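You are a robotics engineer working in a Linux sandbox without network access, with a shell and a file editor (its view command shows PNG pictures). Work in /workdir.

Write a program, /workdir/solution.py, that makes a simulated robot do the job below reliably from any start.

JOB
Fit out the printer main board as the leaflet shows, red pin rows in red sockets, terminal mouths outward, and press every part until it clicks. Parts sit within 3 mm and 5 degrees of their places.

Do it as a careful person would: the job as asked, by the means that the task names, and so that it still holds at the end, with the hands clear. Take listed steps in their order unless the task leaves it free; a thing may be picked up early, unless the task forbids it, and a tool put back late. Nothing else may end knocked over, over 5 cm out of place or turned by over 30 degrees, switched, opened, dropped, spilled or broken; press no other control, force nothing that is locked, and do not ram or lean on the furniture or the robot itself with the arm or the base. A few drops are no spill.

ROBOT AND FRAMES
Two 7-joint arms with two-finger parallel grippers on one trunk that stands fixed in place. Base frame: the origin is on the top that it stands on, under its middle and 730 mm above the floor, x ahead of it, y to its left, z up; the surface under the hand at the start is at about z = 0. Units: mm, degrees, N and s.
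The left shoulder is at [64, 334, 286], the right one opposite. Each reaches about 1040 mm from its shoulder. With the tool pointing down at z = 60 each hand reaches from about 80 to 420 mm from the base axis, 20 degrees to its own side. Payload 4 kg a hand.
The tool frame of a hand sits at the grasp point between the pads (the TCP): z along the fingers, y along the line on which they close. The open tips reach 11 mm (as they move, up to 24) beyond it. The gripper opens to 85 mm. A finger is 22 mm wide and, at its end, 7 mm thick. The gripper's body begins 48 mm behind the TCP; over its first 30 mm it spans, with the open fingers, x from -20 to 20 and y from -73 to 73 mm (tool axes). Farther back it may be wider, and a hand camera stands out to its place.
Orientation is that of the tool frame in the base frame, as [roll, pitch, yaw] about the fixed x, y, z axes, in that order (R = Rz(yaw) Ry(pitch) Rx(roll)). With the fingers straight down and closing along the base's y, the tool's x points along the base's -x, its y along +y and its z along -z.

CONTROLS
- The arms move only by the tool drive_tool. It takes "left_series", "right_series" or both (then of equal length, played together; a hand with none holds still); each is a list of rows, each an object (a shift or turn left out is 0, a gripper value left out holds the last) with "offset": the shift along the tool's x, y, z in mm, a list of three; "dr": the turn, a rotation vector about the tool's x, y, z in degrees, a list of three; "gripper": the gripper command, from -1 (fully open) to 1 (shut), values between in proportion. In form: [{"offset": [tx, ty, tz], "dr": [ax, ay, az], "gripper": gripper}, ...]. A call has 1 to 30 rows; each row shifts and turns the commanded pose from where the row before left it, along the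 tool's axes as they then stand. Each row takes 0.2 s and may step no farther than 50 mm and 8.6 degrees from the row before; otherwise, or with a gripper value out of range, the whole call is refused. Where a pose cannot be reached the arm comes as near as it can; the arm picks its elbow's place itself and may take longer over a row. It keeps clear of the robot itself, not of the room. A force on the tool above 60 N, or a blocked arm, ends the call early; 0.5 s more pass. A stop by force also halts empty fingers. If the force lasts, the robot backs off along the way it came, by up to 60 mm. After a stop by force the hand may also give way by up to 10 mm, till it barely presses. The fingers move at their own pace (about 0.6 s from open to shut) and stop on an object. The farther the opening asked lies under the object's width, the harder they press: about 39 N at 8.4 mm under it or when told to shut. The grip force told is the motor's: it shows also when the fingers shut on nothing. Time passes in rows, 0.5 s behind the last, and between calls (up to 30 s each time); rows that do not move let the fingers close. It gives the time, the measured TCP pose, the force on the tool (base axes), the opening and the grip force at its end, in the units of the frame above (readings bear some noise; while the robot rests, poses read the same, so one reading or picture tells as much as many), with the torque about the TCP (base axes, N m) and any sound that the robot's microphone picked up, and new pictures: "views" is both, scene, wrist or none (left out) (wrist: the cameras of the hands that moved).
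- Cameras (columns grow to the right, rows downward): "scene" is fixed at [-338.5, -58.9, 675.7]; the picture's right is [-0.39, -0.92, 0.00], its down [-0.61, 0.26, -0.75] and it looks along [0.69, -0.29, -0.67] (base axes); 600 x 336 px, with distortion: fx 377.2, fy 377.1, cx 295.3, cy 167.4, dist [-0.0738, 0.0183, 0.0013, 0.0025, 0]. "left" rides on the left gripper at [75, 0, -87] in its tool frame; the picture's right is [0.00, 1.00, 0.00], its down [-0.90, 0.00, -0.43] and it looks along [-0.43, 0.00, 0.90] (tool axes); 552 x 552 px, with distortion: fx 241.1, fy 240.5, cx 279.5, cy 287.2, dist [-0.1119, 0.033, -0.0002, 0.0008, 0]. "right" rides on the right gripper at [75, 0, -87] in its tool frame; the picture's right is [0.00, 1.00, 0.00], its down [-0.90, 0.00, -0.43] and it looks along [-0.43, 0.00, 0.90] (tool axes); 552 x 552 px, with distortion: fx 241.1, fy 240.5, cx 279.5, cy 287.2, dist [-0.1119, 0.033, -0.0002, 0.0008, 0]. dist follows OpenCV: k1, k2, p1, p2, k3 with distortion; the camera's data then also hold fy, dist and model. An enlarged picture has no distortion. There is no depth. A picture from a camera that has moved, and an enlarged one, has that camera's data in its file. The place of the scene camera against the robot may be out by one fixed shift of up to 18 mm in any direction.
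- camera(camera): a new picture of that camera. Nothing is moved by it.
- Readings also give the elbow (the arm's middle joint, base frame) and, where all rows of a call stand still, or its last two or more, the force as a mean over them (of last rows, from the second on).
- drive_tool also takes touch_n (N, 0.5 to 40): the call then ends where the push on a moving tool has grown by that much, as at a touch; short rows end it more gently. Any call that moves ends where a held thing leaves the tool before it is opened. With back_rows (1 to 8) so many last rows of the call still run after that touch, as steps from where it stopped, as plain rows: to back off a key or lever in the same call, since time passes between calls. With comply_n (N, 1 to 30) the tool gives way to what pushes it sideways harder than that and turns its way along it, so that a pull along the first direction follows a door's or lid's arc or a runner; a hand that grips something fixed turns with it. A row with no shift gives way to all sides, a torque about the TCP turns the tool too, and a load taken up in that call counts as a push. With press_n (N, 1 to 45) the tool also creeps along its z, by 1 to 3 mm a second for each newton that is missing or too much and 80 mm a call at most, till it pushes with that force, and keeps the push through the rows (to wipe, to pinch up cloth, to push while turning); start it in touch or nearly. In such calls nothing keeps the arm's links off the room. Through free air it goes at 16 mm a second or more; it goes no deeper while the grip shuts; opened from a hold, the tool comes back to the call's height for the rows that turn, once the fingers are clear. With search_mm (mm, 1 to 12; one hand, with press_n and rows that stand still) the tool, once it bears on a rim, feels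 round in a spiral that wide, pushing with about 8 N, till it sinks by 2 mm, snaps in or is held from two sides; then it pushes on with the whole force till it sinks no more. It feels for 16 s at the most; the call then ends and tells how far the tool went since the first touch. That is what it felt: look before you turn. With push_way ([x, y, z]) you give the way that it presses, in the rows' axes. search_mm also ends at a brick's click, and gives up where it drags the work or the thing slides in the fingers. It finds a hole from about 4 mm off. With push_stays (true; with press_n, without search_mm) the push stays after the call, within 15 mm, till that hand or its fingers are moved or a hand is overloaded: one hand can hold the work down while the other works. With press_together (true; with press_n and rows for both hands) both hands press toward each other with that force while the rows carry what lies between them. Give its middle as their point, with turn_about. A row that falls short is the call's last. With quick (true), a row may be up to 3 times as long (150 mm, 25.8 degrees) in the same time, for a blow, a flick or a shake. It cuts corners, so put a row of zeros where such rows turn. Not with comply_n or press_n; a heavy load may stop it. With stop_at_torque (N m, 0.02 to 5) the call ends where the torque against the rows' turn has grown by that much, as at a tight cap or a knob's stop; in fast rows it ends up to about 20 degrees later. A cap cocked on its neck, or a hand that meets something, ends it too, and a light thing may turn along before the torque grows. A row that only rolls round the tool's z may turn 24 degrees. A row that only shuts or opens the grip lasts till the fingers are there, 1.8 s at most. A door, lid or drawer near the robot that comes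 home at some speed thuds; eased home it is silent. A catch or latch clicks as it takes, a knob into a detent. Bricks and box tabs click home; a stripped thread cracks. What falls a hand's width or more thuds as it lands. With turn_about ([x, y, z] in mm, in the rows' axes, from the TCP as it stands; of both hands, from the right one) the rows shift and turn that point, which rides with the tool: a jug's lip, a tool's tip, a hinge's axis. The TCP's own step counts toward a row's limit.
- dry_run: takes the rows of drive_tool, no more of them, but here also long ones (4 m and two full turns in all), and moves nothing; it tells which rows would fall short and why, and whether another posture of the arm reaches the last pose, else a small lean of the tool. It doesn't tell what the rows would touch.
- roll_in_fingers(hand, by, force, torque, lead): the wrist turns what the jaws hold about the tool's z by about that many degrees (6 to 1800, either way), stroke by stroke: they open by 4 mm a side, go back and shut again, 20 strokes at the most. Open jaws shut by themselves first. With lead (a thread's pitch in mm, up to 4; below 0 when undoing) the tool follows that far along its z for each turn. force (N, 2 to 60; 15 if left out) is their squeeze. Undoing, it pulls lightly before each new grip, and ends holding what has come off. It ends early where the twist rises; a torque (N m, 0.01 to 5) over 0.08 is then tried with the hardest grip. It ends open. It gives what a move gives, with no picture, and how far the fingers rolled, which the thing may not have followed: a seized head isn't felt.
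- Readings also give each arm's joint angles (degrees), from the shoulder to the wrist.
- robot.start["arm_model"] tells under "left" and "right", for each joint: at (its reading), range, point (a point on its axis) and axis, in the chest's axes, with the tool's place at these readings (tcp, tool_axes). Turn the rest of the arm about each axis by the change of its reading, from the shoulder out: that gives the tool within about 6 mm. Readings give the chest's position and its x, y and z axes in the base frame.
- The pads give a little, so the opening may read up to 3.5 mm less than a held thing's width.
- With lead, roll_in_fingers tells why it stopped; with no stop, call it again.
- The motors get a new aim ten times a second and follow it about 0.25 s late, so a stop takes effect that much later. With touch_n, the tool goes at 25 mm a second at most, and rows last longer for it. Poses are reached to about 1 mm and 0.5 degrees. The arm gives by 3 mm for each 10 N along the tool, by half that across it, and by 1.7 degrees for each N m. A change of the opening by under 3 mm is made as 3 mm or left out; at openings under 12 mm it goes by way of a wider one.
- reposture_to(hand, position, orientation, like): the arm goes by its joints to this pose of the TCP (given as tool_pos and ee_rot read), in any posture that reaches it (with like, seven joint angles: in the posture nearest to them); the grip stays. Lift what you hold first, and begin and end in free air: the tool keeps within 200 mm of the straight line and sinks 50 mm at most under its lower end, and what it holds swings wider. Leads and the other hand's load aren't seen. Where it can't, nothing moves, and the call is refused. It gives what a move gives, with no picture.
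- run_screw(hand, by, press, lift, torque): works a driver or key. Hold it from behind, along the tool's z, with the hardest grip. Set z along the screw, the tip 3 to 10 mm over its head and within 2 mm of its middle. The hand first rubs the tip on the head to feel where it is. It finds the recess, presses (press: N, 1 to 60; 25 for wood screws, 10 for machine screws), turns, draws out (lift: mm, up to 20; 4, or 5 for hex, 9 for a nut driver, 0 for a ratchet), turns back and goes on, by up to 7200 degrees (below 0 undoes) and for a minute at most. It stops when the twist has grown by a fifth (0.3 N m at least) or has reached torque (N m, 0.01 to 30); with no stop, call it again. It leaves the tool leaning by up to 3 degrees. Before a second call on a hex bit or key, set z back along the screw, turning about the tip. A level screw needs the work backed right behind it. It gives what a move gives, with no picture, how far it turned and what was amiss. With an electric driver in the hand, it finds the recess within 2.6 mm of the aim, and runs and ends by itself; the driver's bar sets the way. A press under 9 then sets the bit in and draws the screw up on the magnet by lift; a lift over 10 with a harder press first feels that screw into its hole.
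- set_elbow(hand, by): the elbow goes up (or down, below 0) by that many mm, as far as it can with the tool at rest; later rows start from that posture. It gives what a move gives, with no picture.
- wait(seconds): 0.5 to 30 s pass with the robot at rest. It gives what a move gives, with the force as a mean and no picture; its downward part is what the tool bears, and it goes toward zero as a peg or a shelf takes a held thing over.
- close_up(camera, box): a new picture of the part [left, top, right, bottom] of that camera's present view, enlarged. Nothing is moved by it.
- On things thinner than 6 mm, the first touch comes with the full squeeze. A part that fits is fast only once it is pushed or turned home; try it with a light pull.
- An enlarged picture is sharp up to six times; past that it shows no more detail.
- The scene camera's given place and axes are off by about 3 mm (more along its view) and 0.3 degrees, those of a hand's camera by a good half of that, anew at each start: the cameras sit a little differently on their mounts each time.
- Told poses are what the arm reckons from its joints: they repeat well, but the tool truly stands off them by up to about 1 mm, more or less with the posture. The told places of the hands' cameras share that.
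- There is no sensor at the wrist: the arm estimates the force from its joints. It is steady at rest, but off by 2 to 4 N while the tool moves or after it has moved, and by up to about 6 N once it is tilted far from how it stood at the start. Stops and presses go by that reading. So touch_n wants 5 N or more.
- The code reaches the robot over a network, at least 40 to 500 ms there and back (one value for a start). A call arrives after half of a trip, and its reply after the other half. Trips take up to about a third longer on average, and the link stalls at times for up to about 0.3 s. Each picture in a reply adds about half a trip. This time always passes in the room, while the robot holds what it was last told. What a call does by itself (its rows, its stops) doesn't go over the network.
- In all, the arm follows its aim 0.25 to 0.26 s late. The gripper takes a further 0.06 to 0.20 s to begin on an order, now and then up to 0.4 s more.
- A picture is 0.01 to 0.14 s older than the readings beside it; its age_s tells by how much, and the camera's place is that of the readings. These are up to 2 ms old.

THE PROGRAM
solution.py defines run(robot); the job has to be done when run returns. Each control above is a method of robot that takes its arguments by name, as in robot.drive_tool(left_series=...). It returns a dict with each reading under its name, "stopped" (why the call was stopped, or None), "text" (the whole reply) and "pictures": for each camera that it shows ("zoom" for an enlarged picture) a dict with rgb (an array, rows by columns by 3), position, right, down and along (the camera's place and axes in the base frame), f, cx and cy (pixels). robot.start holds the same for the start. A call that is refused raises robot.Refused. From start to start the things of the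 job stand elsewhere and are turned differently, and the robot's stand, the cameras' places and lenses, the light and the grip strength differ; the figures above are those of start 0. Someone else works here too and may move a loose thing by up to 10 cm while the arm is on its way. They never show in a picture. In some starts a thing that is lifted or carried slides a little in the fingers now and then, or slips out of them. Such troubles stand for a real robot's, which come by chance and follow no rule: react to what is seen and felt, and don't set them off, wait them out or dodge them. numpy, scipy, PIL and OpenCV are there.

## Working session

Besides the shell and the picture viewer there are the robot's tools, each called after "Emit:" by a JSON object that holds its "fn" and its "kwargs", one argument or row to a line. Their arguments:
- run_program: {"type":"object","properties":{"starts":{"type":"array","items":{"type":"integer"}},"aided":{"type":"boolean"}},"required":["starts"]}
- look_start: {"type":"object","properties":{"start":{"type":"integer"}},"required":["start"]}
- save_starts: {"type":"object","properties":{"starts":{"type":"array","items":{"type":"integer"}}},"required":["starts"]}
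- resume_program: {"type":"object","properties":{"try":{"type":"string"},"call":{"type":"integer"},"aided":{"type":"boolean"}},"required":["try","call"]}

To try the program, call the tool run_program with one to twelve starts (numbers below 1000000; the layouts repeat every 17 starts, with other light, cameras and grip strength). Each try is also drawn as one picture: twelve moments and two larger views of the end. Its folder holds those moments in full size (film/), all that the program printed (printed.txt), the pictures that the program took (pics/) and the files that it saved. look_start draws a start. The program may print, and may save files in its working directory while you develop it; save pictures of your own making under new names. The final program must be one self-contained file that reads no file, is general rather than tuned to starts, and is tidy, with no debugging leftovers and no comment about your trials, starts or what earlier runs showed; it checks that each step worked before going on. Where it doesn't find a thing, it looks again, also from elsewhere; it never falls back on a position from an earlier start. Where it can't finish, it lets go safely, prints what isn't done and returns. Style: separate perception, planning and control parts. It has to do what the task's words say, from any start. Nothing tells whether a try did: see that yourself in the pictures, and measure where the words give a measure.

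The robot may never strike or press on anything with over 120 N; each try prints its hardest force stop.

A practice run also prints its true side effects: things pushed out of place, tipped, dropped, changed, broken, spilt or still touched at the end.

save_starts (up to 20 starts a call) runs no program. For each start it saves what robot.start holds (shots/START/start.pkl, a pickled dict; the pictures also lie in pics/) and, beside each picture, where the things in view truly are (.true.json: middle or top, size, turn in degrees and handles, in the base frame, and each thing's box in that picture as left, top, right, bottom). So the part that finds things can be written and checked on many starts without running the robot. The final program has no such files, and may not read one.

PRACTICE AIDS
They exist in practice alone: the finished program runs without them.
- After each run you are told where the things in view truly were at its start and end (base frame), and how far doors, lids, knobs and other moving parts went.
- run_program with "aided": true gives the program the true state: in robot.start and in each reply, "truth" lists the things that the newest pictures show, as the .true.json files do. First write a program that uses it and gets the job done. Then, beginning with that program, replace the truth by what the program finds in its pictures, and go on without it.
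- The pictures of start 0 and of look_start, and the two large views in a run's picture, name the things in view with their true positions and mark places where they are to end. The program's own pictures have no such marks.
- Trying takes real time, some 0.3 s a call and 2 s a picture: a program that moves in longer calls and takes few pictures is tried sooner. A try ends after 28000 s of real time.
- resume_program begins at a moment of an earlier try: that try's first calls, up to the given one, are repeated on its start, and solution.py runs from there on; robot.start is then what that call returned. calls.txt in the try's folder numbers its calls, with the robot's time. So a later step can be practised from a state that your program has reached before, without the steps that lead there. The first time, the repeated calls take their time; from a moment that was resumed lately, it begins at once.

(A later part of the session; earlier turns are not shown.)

```bash
cd /workdir && cat src/27_find.py src/30_world.py src/40_kin.py
```

```text
class Sighting:
    """A thing of a kind at a fitted pose, judged by its colours and its edges."""

    def __init__(self, kind, fit, evidence, blockers=Boxes()):
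        self.kind, self.pose, self.support = kind, fit.pose, fit.support
        scores, shares = np.array([e.verdict(fit.pose, blockers) for e in evidence]).T
        self.score = scores.sum()
        self.match = float(np.mean(shares[np.isfinite(shares)])) if np.isfinite(shares).any() else 0.0
        self.merit = max(self.score, 1) * fit.support ** 1.5
        self.clear = True           # whether it stands out from its twins

    @property
    def credible(self):
        return self.match > 0.6 and self.support > 0.38

    @property
    def sure(self):
        return self.match > 0.65 and self.support > 0.56

    @property
    def as_expected(self):
        """Less proof is needed for a thing that is where it should be."""
        return self.support > 0.25 and self.match > 0.35 and self.match + self.support > 0.85


def recognise(kind, views, place, others=Boxes()):
    """The best sighting of a kind of thing near a place; other things are neither it nor see-through."""
    shape = kind.shape
    evidence = [Evidence(view, shape, place, others.grown(0.5)) for view in views]
    reaches = (min(shape.radius / 5, 5), min(shape.radius / 7, 3), 1.5, 1, 0.6, 0.4)

    def sighted(T):
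        return Sighting(kind, Fit(shape, T, views, reaches, others), evidence)

    def best_of(poses, *earlier):
        return max([*map(sighted, poses), *earlier], key=lambda sighting: sighting.merit)

    best = best_of(rough_poses(kind, evidence, place))
    if best.match > 0.55 and not best.sure:
        best = best_of(resting_poses(kind, evidence, place), best)
    for degrees in (25, 15):
        if best.match > 0.55 and best.support > 0.25 and not best.sure:
            middle = apply(best.pose, shape.middle)
            best = best_of([nudged(best.pose, np.append(np.zeros(3), np.radians(degrees) * axis), middle)
                            for axis in spread_directions(10)], best)
    for twin in kind.twins:
        pair = sorted([best, sighted(best.pose @ twin)], key=lambda sighting: -sighting.merit)
        if np.allclose(twin[:3, 2], Z):
            pair.sort(key=lambda sighting: -sighting.score)
            pair[0].clear = pair[0].score - pair[1].score > 20
        best = pair[0]
    return best


def lined_up(shape, T, view, reach, others=Boxes()):
    """The pose T, shifted across a view to where the shape's colours fit best."""
    middle = apply(T, shape.middle)
    evidence = Evidence(view, shape, middle, others)
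    steps = np.linspace(-reach, reach, 21)
    shifts = np.array(list(itertools.product(steps, steps))) @ aligning(Z, middle - view.eye)[:, :2].T
    scores = evidence.scores(evidence.blurred(reach / 8), np.tile(T[:3, :3], (len(shifts), 1, 1)), middle + shifts)
    return moved(T, shifts[np.argmax(scores)])


def calibrate(views, T):
    """From views of the main board by one hand, that camera's mount error and the board's pose."""
    shape, error = BOARD.shape, np.eye(4)
    for reach in (8, 3):
        fits = [Fit(shape, lined_up(shape, T, view, reach), [view], (3, 2, 1, 0.6, 0.4),
                    prior=(T, weight_of(5, (1, 1, 2)))) for view in views]
        error = mount_error(shape, views, fits)
        for view in views:
            view.correct(error)
        joint = Fit(shape, T, views, (3, 1.5, 0.8, 0.4))
        T = joint.pose
    return error, joint


# ======================================================================
# Perception: the bench as a whole
# ======================================================================

def find_work_board(views):
    """The pose whose outline follows the work board's wooden rim best, and the share of it that does."""
    length, width, height = WORK_BOARD_SIZE
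    u, v = np.meshgrid(np.arange(-80, 800.0), np.arange(-300, 330.0))
    total, count = np.zeros(u.shape, np.float32), np.zeros(u.shape, np.float32)
    for view in views:
        red, green, blue = np.moveaxis(view.smooth, -1, 0)
        warmth = (red - blue) / (red + green + blue + 0.1)
        warmth = np.maximum(warmth, np.median(warmth[green > 0.5]) - 0.01)
        rim = np.minimum(cv2.morphologyEx(warmth, cv2.MORPH_TOPHAT, np.ones((11, 11))) / 0.04, 1)
        values, shown = view.sample(rim, on_bench(u, v, height - 1))
        shown &= ~view.sample(view.covered(view.arms), on_bench(u, v, height))[0]
        total, count = total + values * shown, count + shown
    rim = total / np.maximum(count, 1)
    along, across = np.linspace(-0.5, 0.5, 60) * length, np.linspace(-0.5, 0.5, 40) * width
    outline = np.array([(x, side * width / 2) for x in along for side in (-1, 1)]
                       + [(side * length / 2, y) for y in across for side in (-1, 1)])
    best = np.array([350, 10, 0.0])
    for blur, reach, degrees in ((2.5, np.arange(-120, 121, 4), np.arange(-20, 20.1, 1)),
                                 (1.2, np.arange(-5, 5.1, 0.5), np.arange(-1, 1.01, 0.1))):
        picture, found = cv2.GaussianBlur(rim, (0, 0), blur), []
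        middles = best[:2] + np.array(list(itertools.product(reach, reach)))
        for yaw in best[2] + degrees:
            cells = middles[:, None] + outline @ turn(Z, yaw)[:2, :2].T - (u[0, 0], v[0, 0])
            votes = cv2.remap(picture, cells.astype(np.float32), None, cv2.INTER_LINEAR).mean(axis=1)
            found.append((votes.max(), *middles[votes.argmax()], yaw))
        share, *best = max(found)
        best = np.array(best)
    return BENCH @ frame(turn(Z, best[2]), (*best[:2], 0)), share


def find_leaflet(views):
    """The middle of the leaflet's foot as a pose, and how well two views agree on it.

    They agree on the sheet's sloping plane, and its two lowest drawings lie evenly about its middle.
    """
    width, height = LEAFLET_SIZE
    slope = turn(X, -LEAFLET_LEAN) @ Z

    def details(blur):
        found = []
        for view in views:
            grey, known = view.smooth.mean(axis=2), ~view.covered(view.arms.grown(3))
            detail = cv2.GaussianBlur(grey, (0, 0), blur) - cv2.GaussianBlur(grey, (0, 0), 3 * blur)
            found.append(np.tanh(detail / 0.03) * known)
        return found

    def agreement(pictures, T, xs, step):
        points = apply(T, xs[:, None, None] * X + np.arange(15, height, step)[:, None] * slope)
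        return np.prod([np.multiply(*view.sample(picture, points)) for view, picture in zip(views, pictures)], axis=0)

    best = (150.0, 0.0)
    for blur, step, shifts, degrees in ((4, 12, np.arange(-130, 151, 6), np.arange(-36, 37, 2)),
                                        (1.5, 6, np.arange(-8, 8.1, 1), np.arange(-2, 2.1, 0.25))):
        pictures, xs = details(blur), np.arange(-260, 261, step)
        best = max(itertools.product(best[0] + shifts, best[1] + degrees),
                   key=lambda at: agreement(pictures, BENCH @ frame(turn(Z, at[1]), (380, at[0], 0)), xs, step).sum())
    T, xs = BENCH @ frame(turn(Z, best[1]), (380, best[0], 0)), np.arange(-450, 451, 2)
    foot_row = agreement(pictures, T, xs, 2)[:, :36].mean(axis=1)
    drawings = np.exp(-((np.abs(xs) - width / 4) / 50) ** 4)
    fits = np.convolve(foot_row, drawings / drawings.sum(), "same")
    return T @ shift(xs[fits.argmax()]), fits.max()


def leaflet_boxes(T):
    width, height = LEAFLET_SIZE
    sheet = Boxes.spanning([(-width / 2 - 12, width / 2 + 12, -3, 40, -10, height + 5)])
    return (sheet.at(frame(turn(X, -LEAFLET_LEAN))) + Boxes.spanning([(-width / 2 - 12, width / 2 + 12, 130, 200, 0, 220)])).at(T)


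class Lead:
    """A patch of colour that no known thing accounts for."""

    def __init__(self, colour, place, area, purity):
        self.colour, self.place, self.area = colour, place, area
        self.strength = area * purity


LEAST_AREA = {NAVY: 25, RED: 14, YELLOW: 40, LIME: 50, ORANGE: 50, BLACK: 450}


def find_leads(view, known):
    """The patches of the kit's colours in a view that lie on the bench and outside the known boxes."""
    unknown, leads = ~view.covered(view.arms + known), []
    chroma = np.ptp(view.smooth, axis=2)
    for colour, least in LEAST_AREA.items():
        like = likeness(view.smooth, colour)
        if colour == NAVY:
            like = np.maximum(like, likeness(view.smooth, BLUE))
        mask = ((like > 0.6) & unknown).astype(np.uint8)
        if colour in (BLACK, LIME):
            mask = cv2.morphologyEx(mask, cv2.MORPH_OPEN, np.ones((5, 5)))
        count, labels, sizes, centres = cv2.connectedComponentsWithStats(mask)
        purity = np.maximum(0.12 - chroma, 0) if colour == BLACK else chroma
        purities = np.bincount(labels.ravel(), purity.ravel() ** 2, count) / np.maximum(sizes[:, cv2.CC_STAT_AREA], 1)
        for pixels, centre, purity in zip(sizes[1:, cv2.CC_STAT_AREA], centres[1:], purities[1:]):
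            place = view.on_level(centre, 16)
            area = pixels / view.scale(place) ** 2
            u, v, _ = apply(inverse(BENCH), place)
            if area > least and -150 < u < 780 and -330 < v < WALL_CLEAR_TO:
                leads.append(Lead(colour, place, area, purity))
    return leads


def reddest_place(leads):
    """The middle of the densest group of red patches, which the main board's sockets make."""
    red = [lead for lead in leads if lead.colour == RED]
    if not red:
        return None
    places, areas = np.array([lead.place for lead in red]), np.array([lead.area for lead in red])
    near = np.linalg.norm(places[:, None] - places, axis=2) < 65
    group = near[np.argmax(near @ areas)]
    return np.average(places[group], axis=0, weights=areas[group])




# ======================================================================
# Perception: what is known of the bench
# ======================================================================

LOOSE_THINGS_TOP = 36.0


class Thing:
    """A thing of a known kind at a known pose."""

    def __init__(self, kind, pose):
        self.kind, self.pose = kind, pose
        self.seat = None            # the seat that it has been put into
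        self.views = []             # the pictures taken of it where it lies now

    @property
    def middle(self):
        return apply(self.pose, self.kind.shape.middle)

    @property
    def solid(self):
        return self.kind.solid.at(self.pose)


class World:
    """The things found so far, and the room that is kept clear of for want of a closer look."""

    def __init__(self):
        self.room = cell_boxes() + Boxes.spanning([(-2000, 2000, -2000, 2000, -50, 0)])
        self.unexplored = Boxes.spanning([(-900, 900, -900, 900, 0, 100), (220, 900, -900, 900, 0, SURVEY_HEIGHT - 50)])
        self.leaflet = Boxes()
        self.things = []

    def all(self, kind):
        return [thing for thing in self.things if thing.kind is kind]

    def the(self, kind):
        return next(iter(self.all(kind)), None)

    def loose(self):
        """The parts that are still to be fitted."""
        return [thing for thing in self.things if thing.kind in KIT and not thing.seat]

    @contextlib.contextmanager
    def supposing(self, part, pose):
        """For planning ahead: as if a part lay elsewhere."""
        real, part.pose = part.pose, pose
        yield
        part.pose = real

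    def missing(self):
        return {kind for kind in KIT if len(self.all(kind)) < KIT.count(kind)}

    def put(self, thing, pose):
        """Note where a thing is; what is seated on it goes along."""
        for rider in self.things:
            if rider.seat and rider.seat.carrier is thing.kind:
                self.put(rider, pose @ inverse(thing.pose) @ rider.pose)
        thing.pose = pose
        if thing not in self.things:
            self.things.append(thing)

    def solids(self, *without):
        return sum((thing.solid for thing in self.things if thing not in without), Boxes())

    def obstacles(self, *without):
        """All that is solid, with a margin for what is not known exactly."""
        return sum((thing.solid.grown((1.5, 1.5, 0) if thing.kind is WORK_BOARD else 0.8)
                    for thing in self.things if thing not in without), self.room + self.leaflet)

    def level_under(self, points):
        """The height of the bench, or of the work board on it, under each point."""
        local = apply(inverse(self.the(WORK_BOARD).pose), points)
        return WORK_BOARD_SIZE[2] * np.all(np.abs(local[..., :2]) < np.array(WORK_BOARD_SIZE[:2]) / 2, axis=-1)

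    def settled(self, kind, T):
        """A seen pose, laid exactly on one of the kind's sides and on a level of the bench if it nearly is."""
        flat = laid_flat(kind, T)
        if np.radians(angle_between(flat, T)) * kind.shape.radius > 1.6:
            return T
        lowest = kind.shape.boxes.at(flat).corners()[:, 2].min()
        level = min((0, WORK_BOARD_SIZE[2]), key=lambda z: abs(z - lowest))
        return moved(flat, (level - lowest) * Z) if abs(level - lowest) < 3 else flat


def laid_flat(kind, T):
    """A pose, tipped about the thing's middle onto the nearest of its sides."""
    middle = apply(T, kind.shape.middle)
    up = max((T[:3, :3] @ rest for rest in kind.rests), key=lambda way: way[2])
    return shift(*middle) @ frame(aligning(up, Z)) @ shift(*-middle) @ T
# ======================================================================
# Planning: kinematics
# ======================================================================

class Kinematics:
    """Closed-form kinematics of one arm, built from the robot's own description of it."""

    def __init__(self, model, chest):
        points = np.array(model["point"] + [model["tcp"]], float)
        axes = unit(model["axis"])
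        tool = np.array(model["tool_axes"], float).T
        for i, reading in enumerate(model["at"]):
            R = turn(axes[i], -reading)
            points[i + 1:] = (points[i + 1:] - points[i]) @ R.T + points[i]
            axes[i + 1:] = axes[i + 1:] @ R.T
            tool = R @ tool
        self.sign = np.round(axes.sum(axis=1))
        self.limits = np.radians(model["range"])
        self.shoulder = np.array([points[0, 0], points[0, 1], points[1, 2]]) + chest
        self.upper = points[3, 2] - points[1, 2]
        self.fore = points[5, 2] - points[3, 2]
        self.hand = points[7, 2] - points[5, 2]
        self.side_upper = points[2, 1] - points[0, 1]
        self.side_fore = points[6, 1] - points[2, 1]
        self.mount = np.round(tool)

    def forward(self, q):
        """Elbow, wrist and tool pose for a stack of postures (radians)."""
        a = np.atleast_2d(q) * self.sign
        R = turns(2, a[:, 0]) @ turns(1, a[:, 1])
        elbow = self.shoulder + R @ np.array([0, self.side_upper, self.upper])
        R = R @ turns(2, a[:, 2]) @ turns(1, a[:, 3])
        wrist = elbow + R @ np.array([0, self.side_fore, self.fore])
        R = R @ turns(2, a[:, 4]) @ turns(1, a[:, 5]) @ turns(2, a[:, 6]) @ self.mount
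        T = np.tile(np.eye(4), (len(a), 1, 1))
        T[:, :3, :3], T[:, :3, 3] = R, wrist + R[:, :, 2] * self.hand
        return elbow, wrist, T

    def backward(self, T, twists):
        """All postures that reach T with the upper arm's twist among those given."""
        W = T[:3, 3] - T[:3, 2] * self.hand - self.shoulder
        a3 = np.repeat(np.asarray(twists, float) * self.sign[2], 4)
        back = np.tile([1, 1, -1, -1], len(twists))
        flip = np.tile([1, -1, 1, -1], len(twists))
        c3, s3 = np.cos(a3), np.sin(a3)
        d1, d2, L1, L2 = self.side_upper, self.side_fore, self.upper, self.fore
        A, B = 2 * L1 * L2, 2 * d1 * L2 * s3
        C = W @ W - L1 ** 2 - L2 ** 2 - d1 ** 2 - d2 ** 2 - 2 * d1 * d2 * c3
        with np.errstate(invalid="ignore"):
            a4 = np.arctan2(B, A) + np.arccos(C / np.hypot(A, B))
            wx = L2 * np.sin(a4) * c3 - d2 * s3
            wy = L2 * np.sin(a4) * s3 + d2 * c3 + d1
            wz = L1 + L2 * np.cos(a4)
            out = back * np.sqrt(W[0] ** 2 + W[1] ** 2 - wy ** 2)
        a2 = np.arctan2(out, W[2]) - np.arctan2(wx, wz)
        a1 = np.arctan2(W[1], W[0]) - np.arctan2(wy, out)
        R = turns(2, a1) @ turns(1, a2) @ turns(2, a3) @ turns(1, a4)
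        M = R.transpose(0, 2, 1) @ (T[:3, :3] @ self.mount.T)
        a6 = flip * np.arccos(np.clip(M[:, 2, 2], -1, 1))
        a5 = np.arctan2(flip * M[:, 1, 2], flip * M[:, 0, 2])
        a7 = np.arctan2(flip * M[:, 2, 1], -flip * M[:, 2, 0])
        q = np.stack([a1, a2, a3, a4, a5, a6, a7], axis=1) * self.sign
        q = (q + np.pi) % (2 * np.pi) - np.pi
        return q[self.margin(q) > 0]

    def margin(self, q):
        """Least room to a joint's stop, in degrees."""
        room = np.minimum(q - self.limits[:, 0], self.limits[:, 1] - q)
        return np.degrees(np.nan_to_num(room, nan=-1.0).min(axis=-1))
```

```bash
cd /workdir && cat src/45_motion.py src/47_sight.py src/60_arm.py src/65_crew.py
```

```text
# ======================================================================
# Planning: collision-free postures and paths
# ======================================================================

TWISTS = np.radians(np.arange(-160, 161, 10.0))
TRAVEL_MARGIN = 8.0


class Reach:
    """Which postures of one arm are free, and paths between them."""

    def __init__(self, kinematics):
        self.kin = kinematics
        x, y, z = kinematics.shoulder
        self.base = Boxes.column(x, y, 53, 0, z - 110) + Boxes.column(x, y, 66, z - 110, z + 55)
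        self.random = np.random.default_rng(0)

    def links(self, q):
        """Balls along the upper arm and the forearm, their radii, and the tool poses."""
        elbow, wrist, T = self.kin.forward(q)
        up, fore = np.array([0.2, 0.4, 0.6, 0.8, 1.0]), np.array([0.25, 0.5, 0.75, 1.0])
        shoulder = self.kin.shoulder
        balls = np.concatenate([shoulder + up[:, None] * (elbow - shoulder)[:, None],
                                elbow[:, None] + fore[:, None] * (wrist - elbow)[:, None]], axis=1)
        return balls, np.array([62, 58, 58, 62, 72, 60, 52, 50, 60.0]), T

    def limbs(self, q):
        """Boxes around the arm without its hand, at one posture."""
        (elbow,), (wrist,), _ = self.kin.forward(q)
        return sum((Boxes((a + b) / 2, aligning(Z, b - a), (75, 75, np.linalg.norm(b - a) / 2 + 70))
                    for a, b in ((self.kin.shoulder, elbow), (elbow, wrist))), self.base)

    def body(self, q):
        """The whole arm at one posture, as an obstacle for the other one."""
        return self.limbs(q) + hand_boxes(FULL_OPENING).at(self.kin.forward(q)[2]).grown(20)

    def slack(self, q, obstacles):
        """How much more room than they need the links have from the obstacles, and the hand from its own arm."""
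        balls, radii, T = self.links(q)
        room = obstacles.distances(balls).min(axis=1).reshape(len(q), -1) - radii
        own = self.base.distances(balls[:, 6:]).min(axis=1).reshape(len(q), -1) - radii[6:]
        hand = HAND_BALLS[:, :3] @ T[:, :3, :3].transpose(0, 2, 1) + T[:, None, :3, 3]
        fold = (np.linalg.norm(hand[:, :, None] - balls[:, None, :4], axis=3)
                - HAND_BALLS[:, 3, None] - radii[:4]).min(axis=(1, 2))
        return np.minimum(np.minimum(room.min(axis=1), own.min(axis=1)) - TRAVEL_MARGIN, fold - 5)

    def strain(self, q):
        """How awkward postures are: near a stop or a stretched wrist, or with the elbow swung out."""
        elbow, wrist, _ = self.kin.forward(q)
        line = unit(wrist - self.kin.shoulder)
        out = elbow - self.kin.shoulder
        out = unit(out - line * np.sum(out * line, axis=1, keepdims=True))
        up = unit(Z - line * line[:, 2:])
        swing = np.degrees(np.arccos(np.clip(np.sum(out * up, axis=1), -1, 1)))
        d = np.degrees(np.abs(q))
        return ((swing / 35) ** 2 + (np.maximum(25 - self.kin.margin(q), 0) / 14) ** 2
                + (np.maximum(25 - d[:, 5], 0) / 9) ** 2 + (np.maximum(30 - d[:, 3], 0) / 10) ** 2
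                + (np.maximum(d[:, 2] - 90, 0) / 70) ** 2)

    def postures(self, T, obstacles, near=None):
        """Usable postures for a tool pose and their costs, the best first."""
        q = self.kin.backward(T, TWISTS)
        q = q[(self.kin.margin(q) > 4) & (np.abs(q[:, 5]) > np.radians(10)) & (q[:, 3] > np.radians(16))]
        cost = self.strain(q)
        q, cost = q[cost < 7], cost[cost < 7]
        if len(q):
            free = self.slack(q, obstacles) > 0
            q, cost = q[free], cost[free]
        if near is not None:
            cost = cost + np.abs(q - near).max(axis=1) / 2 + np.abs(q - near).sum(axis=1) / 8
        order = np.argsort(cost)
        return q[order], cost[order]

    def follow(self, q, T):
        """The posture that a short straight move from q to the pose T ends in, or None."""
        found = self.kin.backward(T, q[2] + np.radians([0, -4, 4, -8, 8]))
        found = found[(self.kin.margin(found) > 3) & (found[:, 3] > np.radians(10))]
        if not len(found):
            return None
        best = found[np.argmin(np.abs(found - q).sum(axis=1))]
        return best if np.abs(best - q).max() < np.radians(45) else None

    def swing_clear(self, qa, qb, obstacles, hand):
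        """Whether the arm may go from one posture to another straight by its joints."""
        count = int(np.degrees(np.abs(qb - qa).max()) / 2) + 2
        q = qa + np.linspace(0, 1, count)[1:, None] * (qb - qa)
        T = self.kin.forward(np.vstack([qa, q]))[2]
        p = T[:, :3, 3]
        chord = unit(p[-1] - p[0])
        along = np.clip((p - p[0]) @ chord, 0, np.linalg.norm(p[-1] - p[0]))
        if (np.linalg.norm(p - p[0] - along[:, None] * chord, axis=1).max() > 120
                or p[:, 2].min() < min(p[0, 2], p[-1, 2]) - 25 or T[:, 2, 2].max() > 0.1):
            return False
        solid = obstacles + self.base
        first = hand.at(T[0]).clearances(solid, TRAVEL_MARGIN + 1).min()
        needed = np.minimum(TRAVEL_MARGIN, first - 0.5 + np.linalg.norm(p[1:] - p[0], axis=1) * 0.1)
        least_slack = min(0, self.slack(qa[None], obstacles)[0] - 0.5)
        for some in (slice(None, None, 4), slice(None)):
            room = hand.at(T[1:][some]).clearances(solid, TRAVEL_MARGIN + 1).reshape(-1, len(hand)).min(axis=1)
            if (room < needed[some]).any() or self.slack(q[some], obstacles).min() < least_slack:
                return False
        return True

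    def raised(self, q, by):
        """The posture with the tool higher up, or q itself where there is none."""
        for _ in range(int(by / 30)):
            higher = self.follow(q, moved(self.kin.forward(q)[2][0], 30 * Z))
            if higher is None:
                break
            q = higher
        return q

    def path(self, qa, qb, obstacles, hand):
        """Postures to pass on the way from qa to qb, or None."""
        def clear(a, b):
            return self.swing_clear(a, b, obstacles, hand)

        def shortened(way):
            kept, i = [], 0
            while i < len(way) - 1:
                i = next((j for j in range(len(way) - 1, i + 1, -1) if clear(way[i], way[j])), i + 1)
                kept.append(way[i])
            return kept

        if clear(qa, qb):
            return [qb]
        for height in (30, 90, 180):
            a, b = self.raised(qa, height), self.raised(qb, height)
            for pieces in (1, 2, 4):
                way = [qa] + [a + (b - a) * i / pieces for i in range(pieces + 1)] + [qb]
                if all(clear(m, n) for m, n in zip(way, way[1:])):
                    return shortened(way)
        trees = [[(qa, None)], [(qb, None)]]
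        for tree in trees:
            for height in (60, 150):
                high = self.raised(tree[0][0], height)
                if clear(tree[0][0], high) and clear(high, tree[0][0]):
                    tree.append((high, 0))
        for attempt in range(400):
            share = self.random.uniform()
            goal = qa + (qb - qa) * share + self.random.normal(0, 0.25 + attempt / 500, 7)
            goal[1] *= self.random.uniform(0.3, 1)
            goal[3] -= self.random.uniform(0, 0.6)
            goal = np.clip(goal, self.kin.limits[:, 0] + 0.1, self.kin.limits[:, 1] - 0.1)
            met = []
            for tree in trees:
                last = int(np.argmin([np.linalg.norm(q - goal) for q, _ in tree]))
                while np.abs(tree[last][0] - goal).max() > 1e-6:
                    q = tree[last][0]
                    step = q + (goal - q) * min(1, 0.7 / np.abs(goal - q).max())
                    if not (clear(q, step) if tree is trees[0] else clear(step, q)):
                        break
                    tree.append((step, last))
                    last = len(tree) - 1
                else:
                    met.append(last)
            if len(met) == 2:
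                halves = []
                for tree, node in zip(trees, met):
                    halves.append([])
                    while node is not None:
                        halves[-1].append(tree[node][0])
                        node = tree[node][1]
                return shortened(halves[0][::-1] + halves[1][1:])
        return None


# ======================================================================
# Planning: where to look from
# ======================================================================

# the tool's lean, and the angle from the tool's axis at which the place is seen
STANCES = ((0, 0), (0, 15), (0, 30), (0, -14), (-15, 30), (20, -12), (-25, 20), (25, 25), (-35, 5), (40, 25))


def camera_toward(place, yaw, lean, angle, distance):
    """The tool pose whose camera sees a place from a distance."""
    R = pointing_down(yaw, lean)
    return frame(R, place - R @ (CAMERA_MOUNT[:3, 3] + distance * turn(Y, -angle) @ Z))


def in_sight(eye, place, spread, obstacles):
    """The share of a patch around a place that the obstacles leave visible."""
    across = aligning(Z, eye - place)[:, :2].T * spread
    targets = place + np.vstack([np.zeros(3), across, -across])
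    sight = targets - eye
    return np.mean(obstacles.entries(eye, unit(sight)).min(axis=1) > np.linalg.norm(sight, axis=1) - spread - 4)


def viewpoints(reach, now, place, spread, distance, obstacles, unexplored, hand, earlier=(), slant=25):
    """Postures that look at a place with their costs, the best first; earlier views are to be complemented."""
    solid, found = obstacles + reach.base, []
    for (lean, angle), yaw in itertools.product(STANCES, range(15, 360, 30)):
        for farther in (0, 50, 120):
            T = camera_toward(place, yaw, lean, angle, distance + farther)
            if hand.at(T).clearances(solid + unexplored, 15).min() > 12:
                break
        else:
            continue
        eye = apply(T, CAMERA_MOUNT[:3, 3])
        way = unit(eye - place)
        cost = farther / 40 + ((np.degrees(np.arccos(way[2])) - slant) / 20) ** 2
        cost += 12 * (1 - in_sight(eye, place, spread, solid))
        for view in earlier:
            parallax = np.degrees(np.arccos(np.clip(way @ unit(view.eye - place), -1, 1)))
            cost += (max(50 - parallax, 0) / 12) ** 2
        found.append((cost, T))
    options = []
    for cost, T in sorted(found, key=lambda option: option[0]):
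        if options and cost > min(option[0] for option in options) + 1:
            break
        postures, costs = reach.postures(T, obstacles + unexplored, now)
        if len(postures):
            options.append((cost + costs[0], postures[0]))
    return sorted(options, key=lambda option: option[0])


# ======================================================================
# Control: one arm
# ======================================================================

class Setback(Exception):
    """A step did not go as planned."""


class Arm:
    """Moves one hand and keeps track of what it was told."""

    def __init__(self, link, name):
        self.link, self.name = link, name
        start = link.robot.start
        self.reach = Reach(Kinematics(start["arm_model"][name], np.array(start["chest position"])))
        self.lens = start["pictures"][name]
        self.mount_error = np.eye(4)
        self.offsets = [np.zeros(3)]            # of the tool as its pictures tell it, from the tool as it reads
        self.aim = self.pose
        self.asked_opening = FULL_OPENING
        self.held, self.hold = None, None       # the thing in the fingers, and its pose in the tool frame

    def body(self):
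        """The hand with what it holds, in the tool frame."""
        boxes = hand_boxes(self.opening)
        return boxes + self.held.kind.solid.at(self.hold) if self.held else boxes

    def read(self, key):
        return self.link.readings[f"{self.name}_{key}"]

    @property
    def pose(self):
        R = Rotation.from_euler("xyz", self.read("ee_rot"), degrees=True).as_matrix()
        return frame(R, self.read("tool_pos") + self.offset)

    @property
    def offset(self):
        return np.mean(self.offsets[-8:], axis=0)

    @property
    def posture(self):
        return np.radians(self.read("joint angles"))

    @property
    def opening(self):
        return float(self.read("finger_gap"))

    @property
    def force(self):
        return np.array(self.read("contact_force"), float)

    def drive(self, rows, **options):
        reply = self.link.call("drive_tool", **{f"{self.name}_series": rows}, **options)
        if reply["stopped"]:
            self.aim = self.pose
        return reply

    def slide(self, T, step=20.0, settle=0, **options):
        """Take the tool straight to a pose; gives the reason if it was stopped on the way."""
        count = int(np.ceil(max(distance_between(self.aim, T) / step, angle_between(self.aim, T) / 6, 1)))
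        poses = [blend(self.aim, T, i / count) for i in range(count + 1)]
        rows = []
        for a, b in zip(poses, poses[1:]):
            D = inverse(a) @ b
            rows.append({"offset": D[:3, 3].tolist(),
                         "dr": Rotation.from_matrix(D[:3, :3]).as_rotvec(degrees=True).tolist()})
        rows += [{}] * settle
        for first in range(0, len(rows), 30):
            stopped = self.drive(rows[first:first + 30], **options)["stopped"]
            if stopped:
                return stopped
        self.aim = T
        return None

    def swing(self, q):
        """Go to a posture by the joints."""
        T = self.reach.kin.forward(q)[2][0]
        orientation = Rotation.from_matrix(T[:3, :3]).as_euler("xyz", degrees=True)
        try:
            reply = self.link.call("reposture_to", hand=self.name, position=(T[:3, 3] - self.offset).tolist(),
                                   orientation=orientation.tolist(), like=np.degrees(q).tolist())
        except self.link.robot.Refused as refusal:
            raise Setback(f"the {self.name} arm refused a move: {refusal}")
        self.aim = T
        if reply["stopped"] or distance_between(self.pose, T) > 5:
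            self.aim = self.pose
            raise Setback(f"the {self.name} arm stopped on its way: {reply['stopped']}")

    def set_opening(self, opening):
        self.asked_opening = float(np.clip(opening, 0, FULL_OPENING))
        self.drive([{"gripper": 1 - 2 * self.asked_opening / FULL_OPENING}])

    def look(self, point, radius):
        """An enlarged picture of what lies within a radius of a point."""
        lens = self.lens
        p = apply(inverse(self.pose @ CAMERA_MOUNT @ self.mount_error), point)
        if p[2] < 20:
            raise Setback("the place is behind the camera")
        span = p[:2] / p[2] + np.array([[-1, -1], [1, 1], [-1, 1], [1, -1]]) * radius / p[2]
        r2 = np.minimum(np.sum(span ** 2, axis=1, keepdims=True), 2.5)
        pixels = span * (1 + lens["dist"][0] * r2 + lens["dist"][1] * r2 ** 2) * lens["f"] + (lens["cx"], lens["cy"])
        size = lens["rgb"].shape[0]
        half = np.clip(np.ptp(pixels, axis=0).max() / 2, size / 12, size / 2)
        middle = np.clip((pixels.min(axis=0) + pixels.max(axis=0)) / 2, half, size - half)
        box = np.round(np.concatenate([middle - half, middle + half])).astype(int).tolist()
        picture = self.link.call("close_up", camera=self.name, box=box)["pictures"]["zoom"]
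        view = View(picture["rgb"], picture["f"], picture["cx"], picture["cy"],
                    camera_pose(picture), self.mount_error, self.opening)
        before = self.offset
        self.offsets.append(view.tool[:3, 3] - self.read("tool_pos"))
        self.aim = moved(self.aim, self.offset - before)
        return view


class Link:
    """The connection to the robot, with its newest readings and the sounds it heard."""

    def __init__(self, robot):
        self.robot = robot
        self.readings = dict(robot.start)
        self.heard = []

    def call(self, control, **arguments):
        reply = getattr(self.robot, control)(**arguments)
        self.readings.update(reply)
        self.heard += [line for line in reply["text"].splitlines() if "sound" in line or "heard" in line]
        return reply


# ======================================================================
# Control: the two arms together
# ======================================================================

class Crew:
    """One arm works at a time, while the other one waits out of the way."""

    def __init__(self, robot, world):
        self.link, self.world = Link(robot), world
        self.arms = {name: Arm(self.link, name) for name in HANDS}
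        self.parked = {name: arm.reach.postures(PARKED[name], world.room)[0][0] for name, arm in self.arms.items()}

    def other(self, arm):
        return self.arms[HANDS[1 - HANDS.index(arm.name)]]

    def obstacles(self, arm, *without):
        """What an arm has to keep clear of once the other one is parked."""
        other = self.other(arm)
        return self.world.obstacles(*without) + other.reach.body(self.parked[other.name])

    def is_parked(self, arm):
        return np.abs(arm.posture - self.parked[arm.name]).max() < np.radians(8)

    def park(self, arm):
        if not self.is_parked(arm):
            self.move(arm, self.parked[arm.name])

    def rise(self, arm):
        """From its start, take a hand over the leaflet, away from the wall and up above the things on the bench."""
        x, y, z = arm.aim[:3, 3]
        share = 190 / max(BENCH[:3, 1] @ (x, y, 0), 190)
        for place in ((x, y, max(z, LEAFLET_CLEAR_AT)), (x * share, y * share, max(z, SURVEY_HEIGHT))):
            if np.linalg.norm(place - arm.aim[:3, 3]) > 1:
                arm.slide(frame(arm.aim[:3, :3], place), 30)

    def move(self, arm, posture):
        other = self.other(arm)
        obstacles = self.world.obstacles(arm.held) + self.world.unexplored + other.reach.body(other.posture)
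        way = arm.reach.path(arm.posture, posture, obstacles, arm.body())
        if way is None:
            raise Setback(f"no free way for the {arm.name} arm")
        for q in way:
            arm.swing(q)

    def travel(self, arm, posture):
        self.park(self.other(arm))
        self.move(arm, posture)

    def picture(self, arm, place, radius):
        """A picture of a place from where an arm stands."""
        view, other = arm.look(place, radius), self.other(arm)
        view.arms = view.fingers + arm.reach.limbs(arm.posture) + other.reach.body(other.posture)
        return view

    def look(self, place, radius, distance, earlier=(), arms=None, slant=25):
        """A picture of a place from a viewpoint that adds to the earlier ones."""
        options = []
        for arm in arms or self.arms.values():
            found = viewpoints(arm.reach, arm.posture, place, min(radius / 3, 12), distance,
                               self.obstacles(arm), self.world.unexplored, arm.body(), earlier, slant)
            options += [(cost + 2 * (not self.is_parked(self.other(arm))), arm, q) for cost, q in found[:3]]
        for _, arm, posture in sorted(options, key=lambda option: option[0]):
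            try:
                self.travel(arm, posture)
            except Setback:
                continue
            return self.picture(arm, place, radius)
        raise Setback("no viewpoint on the place")
```

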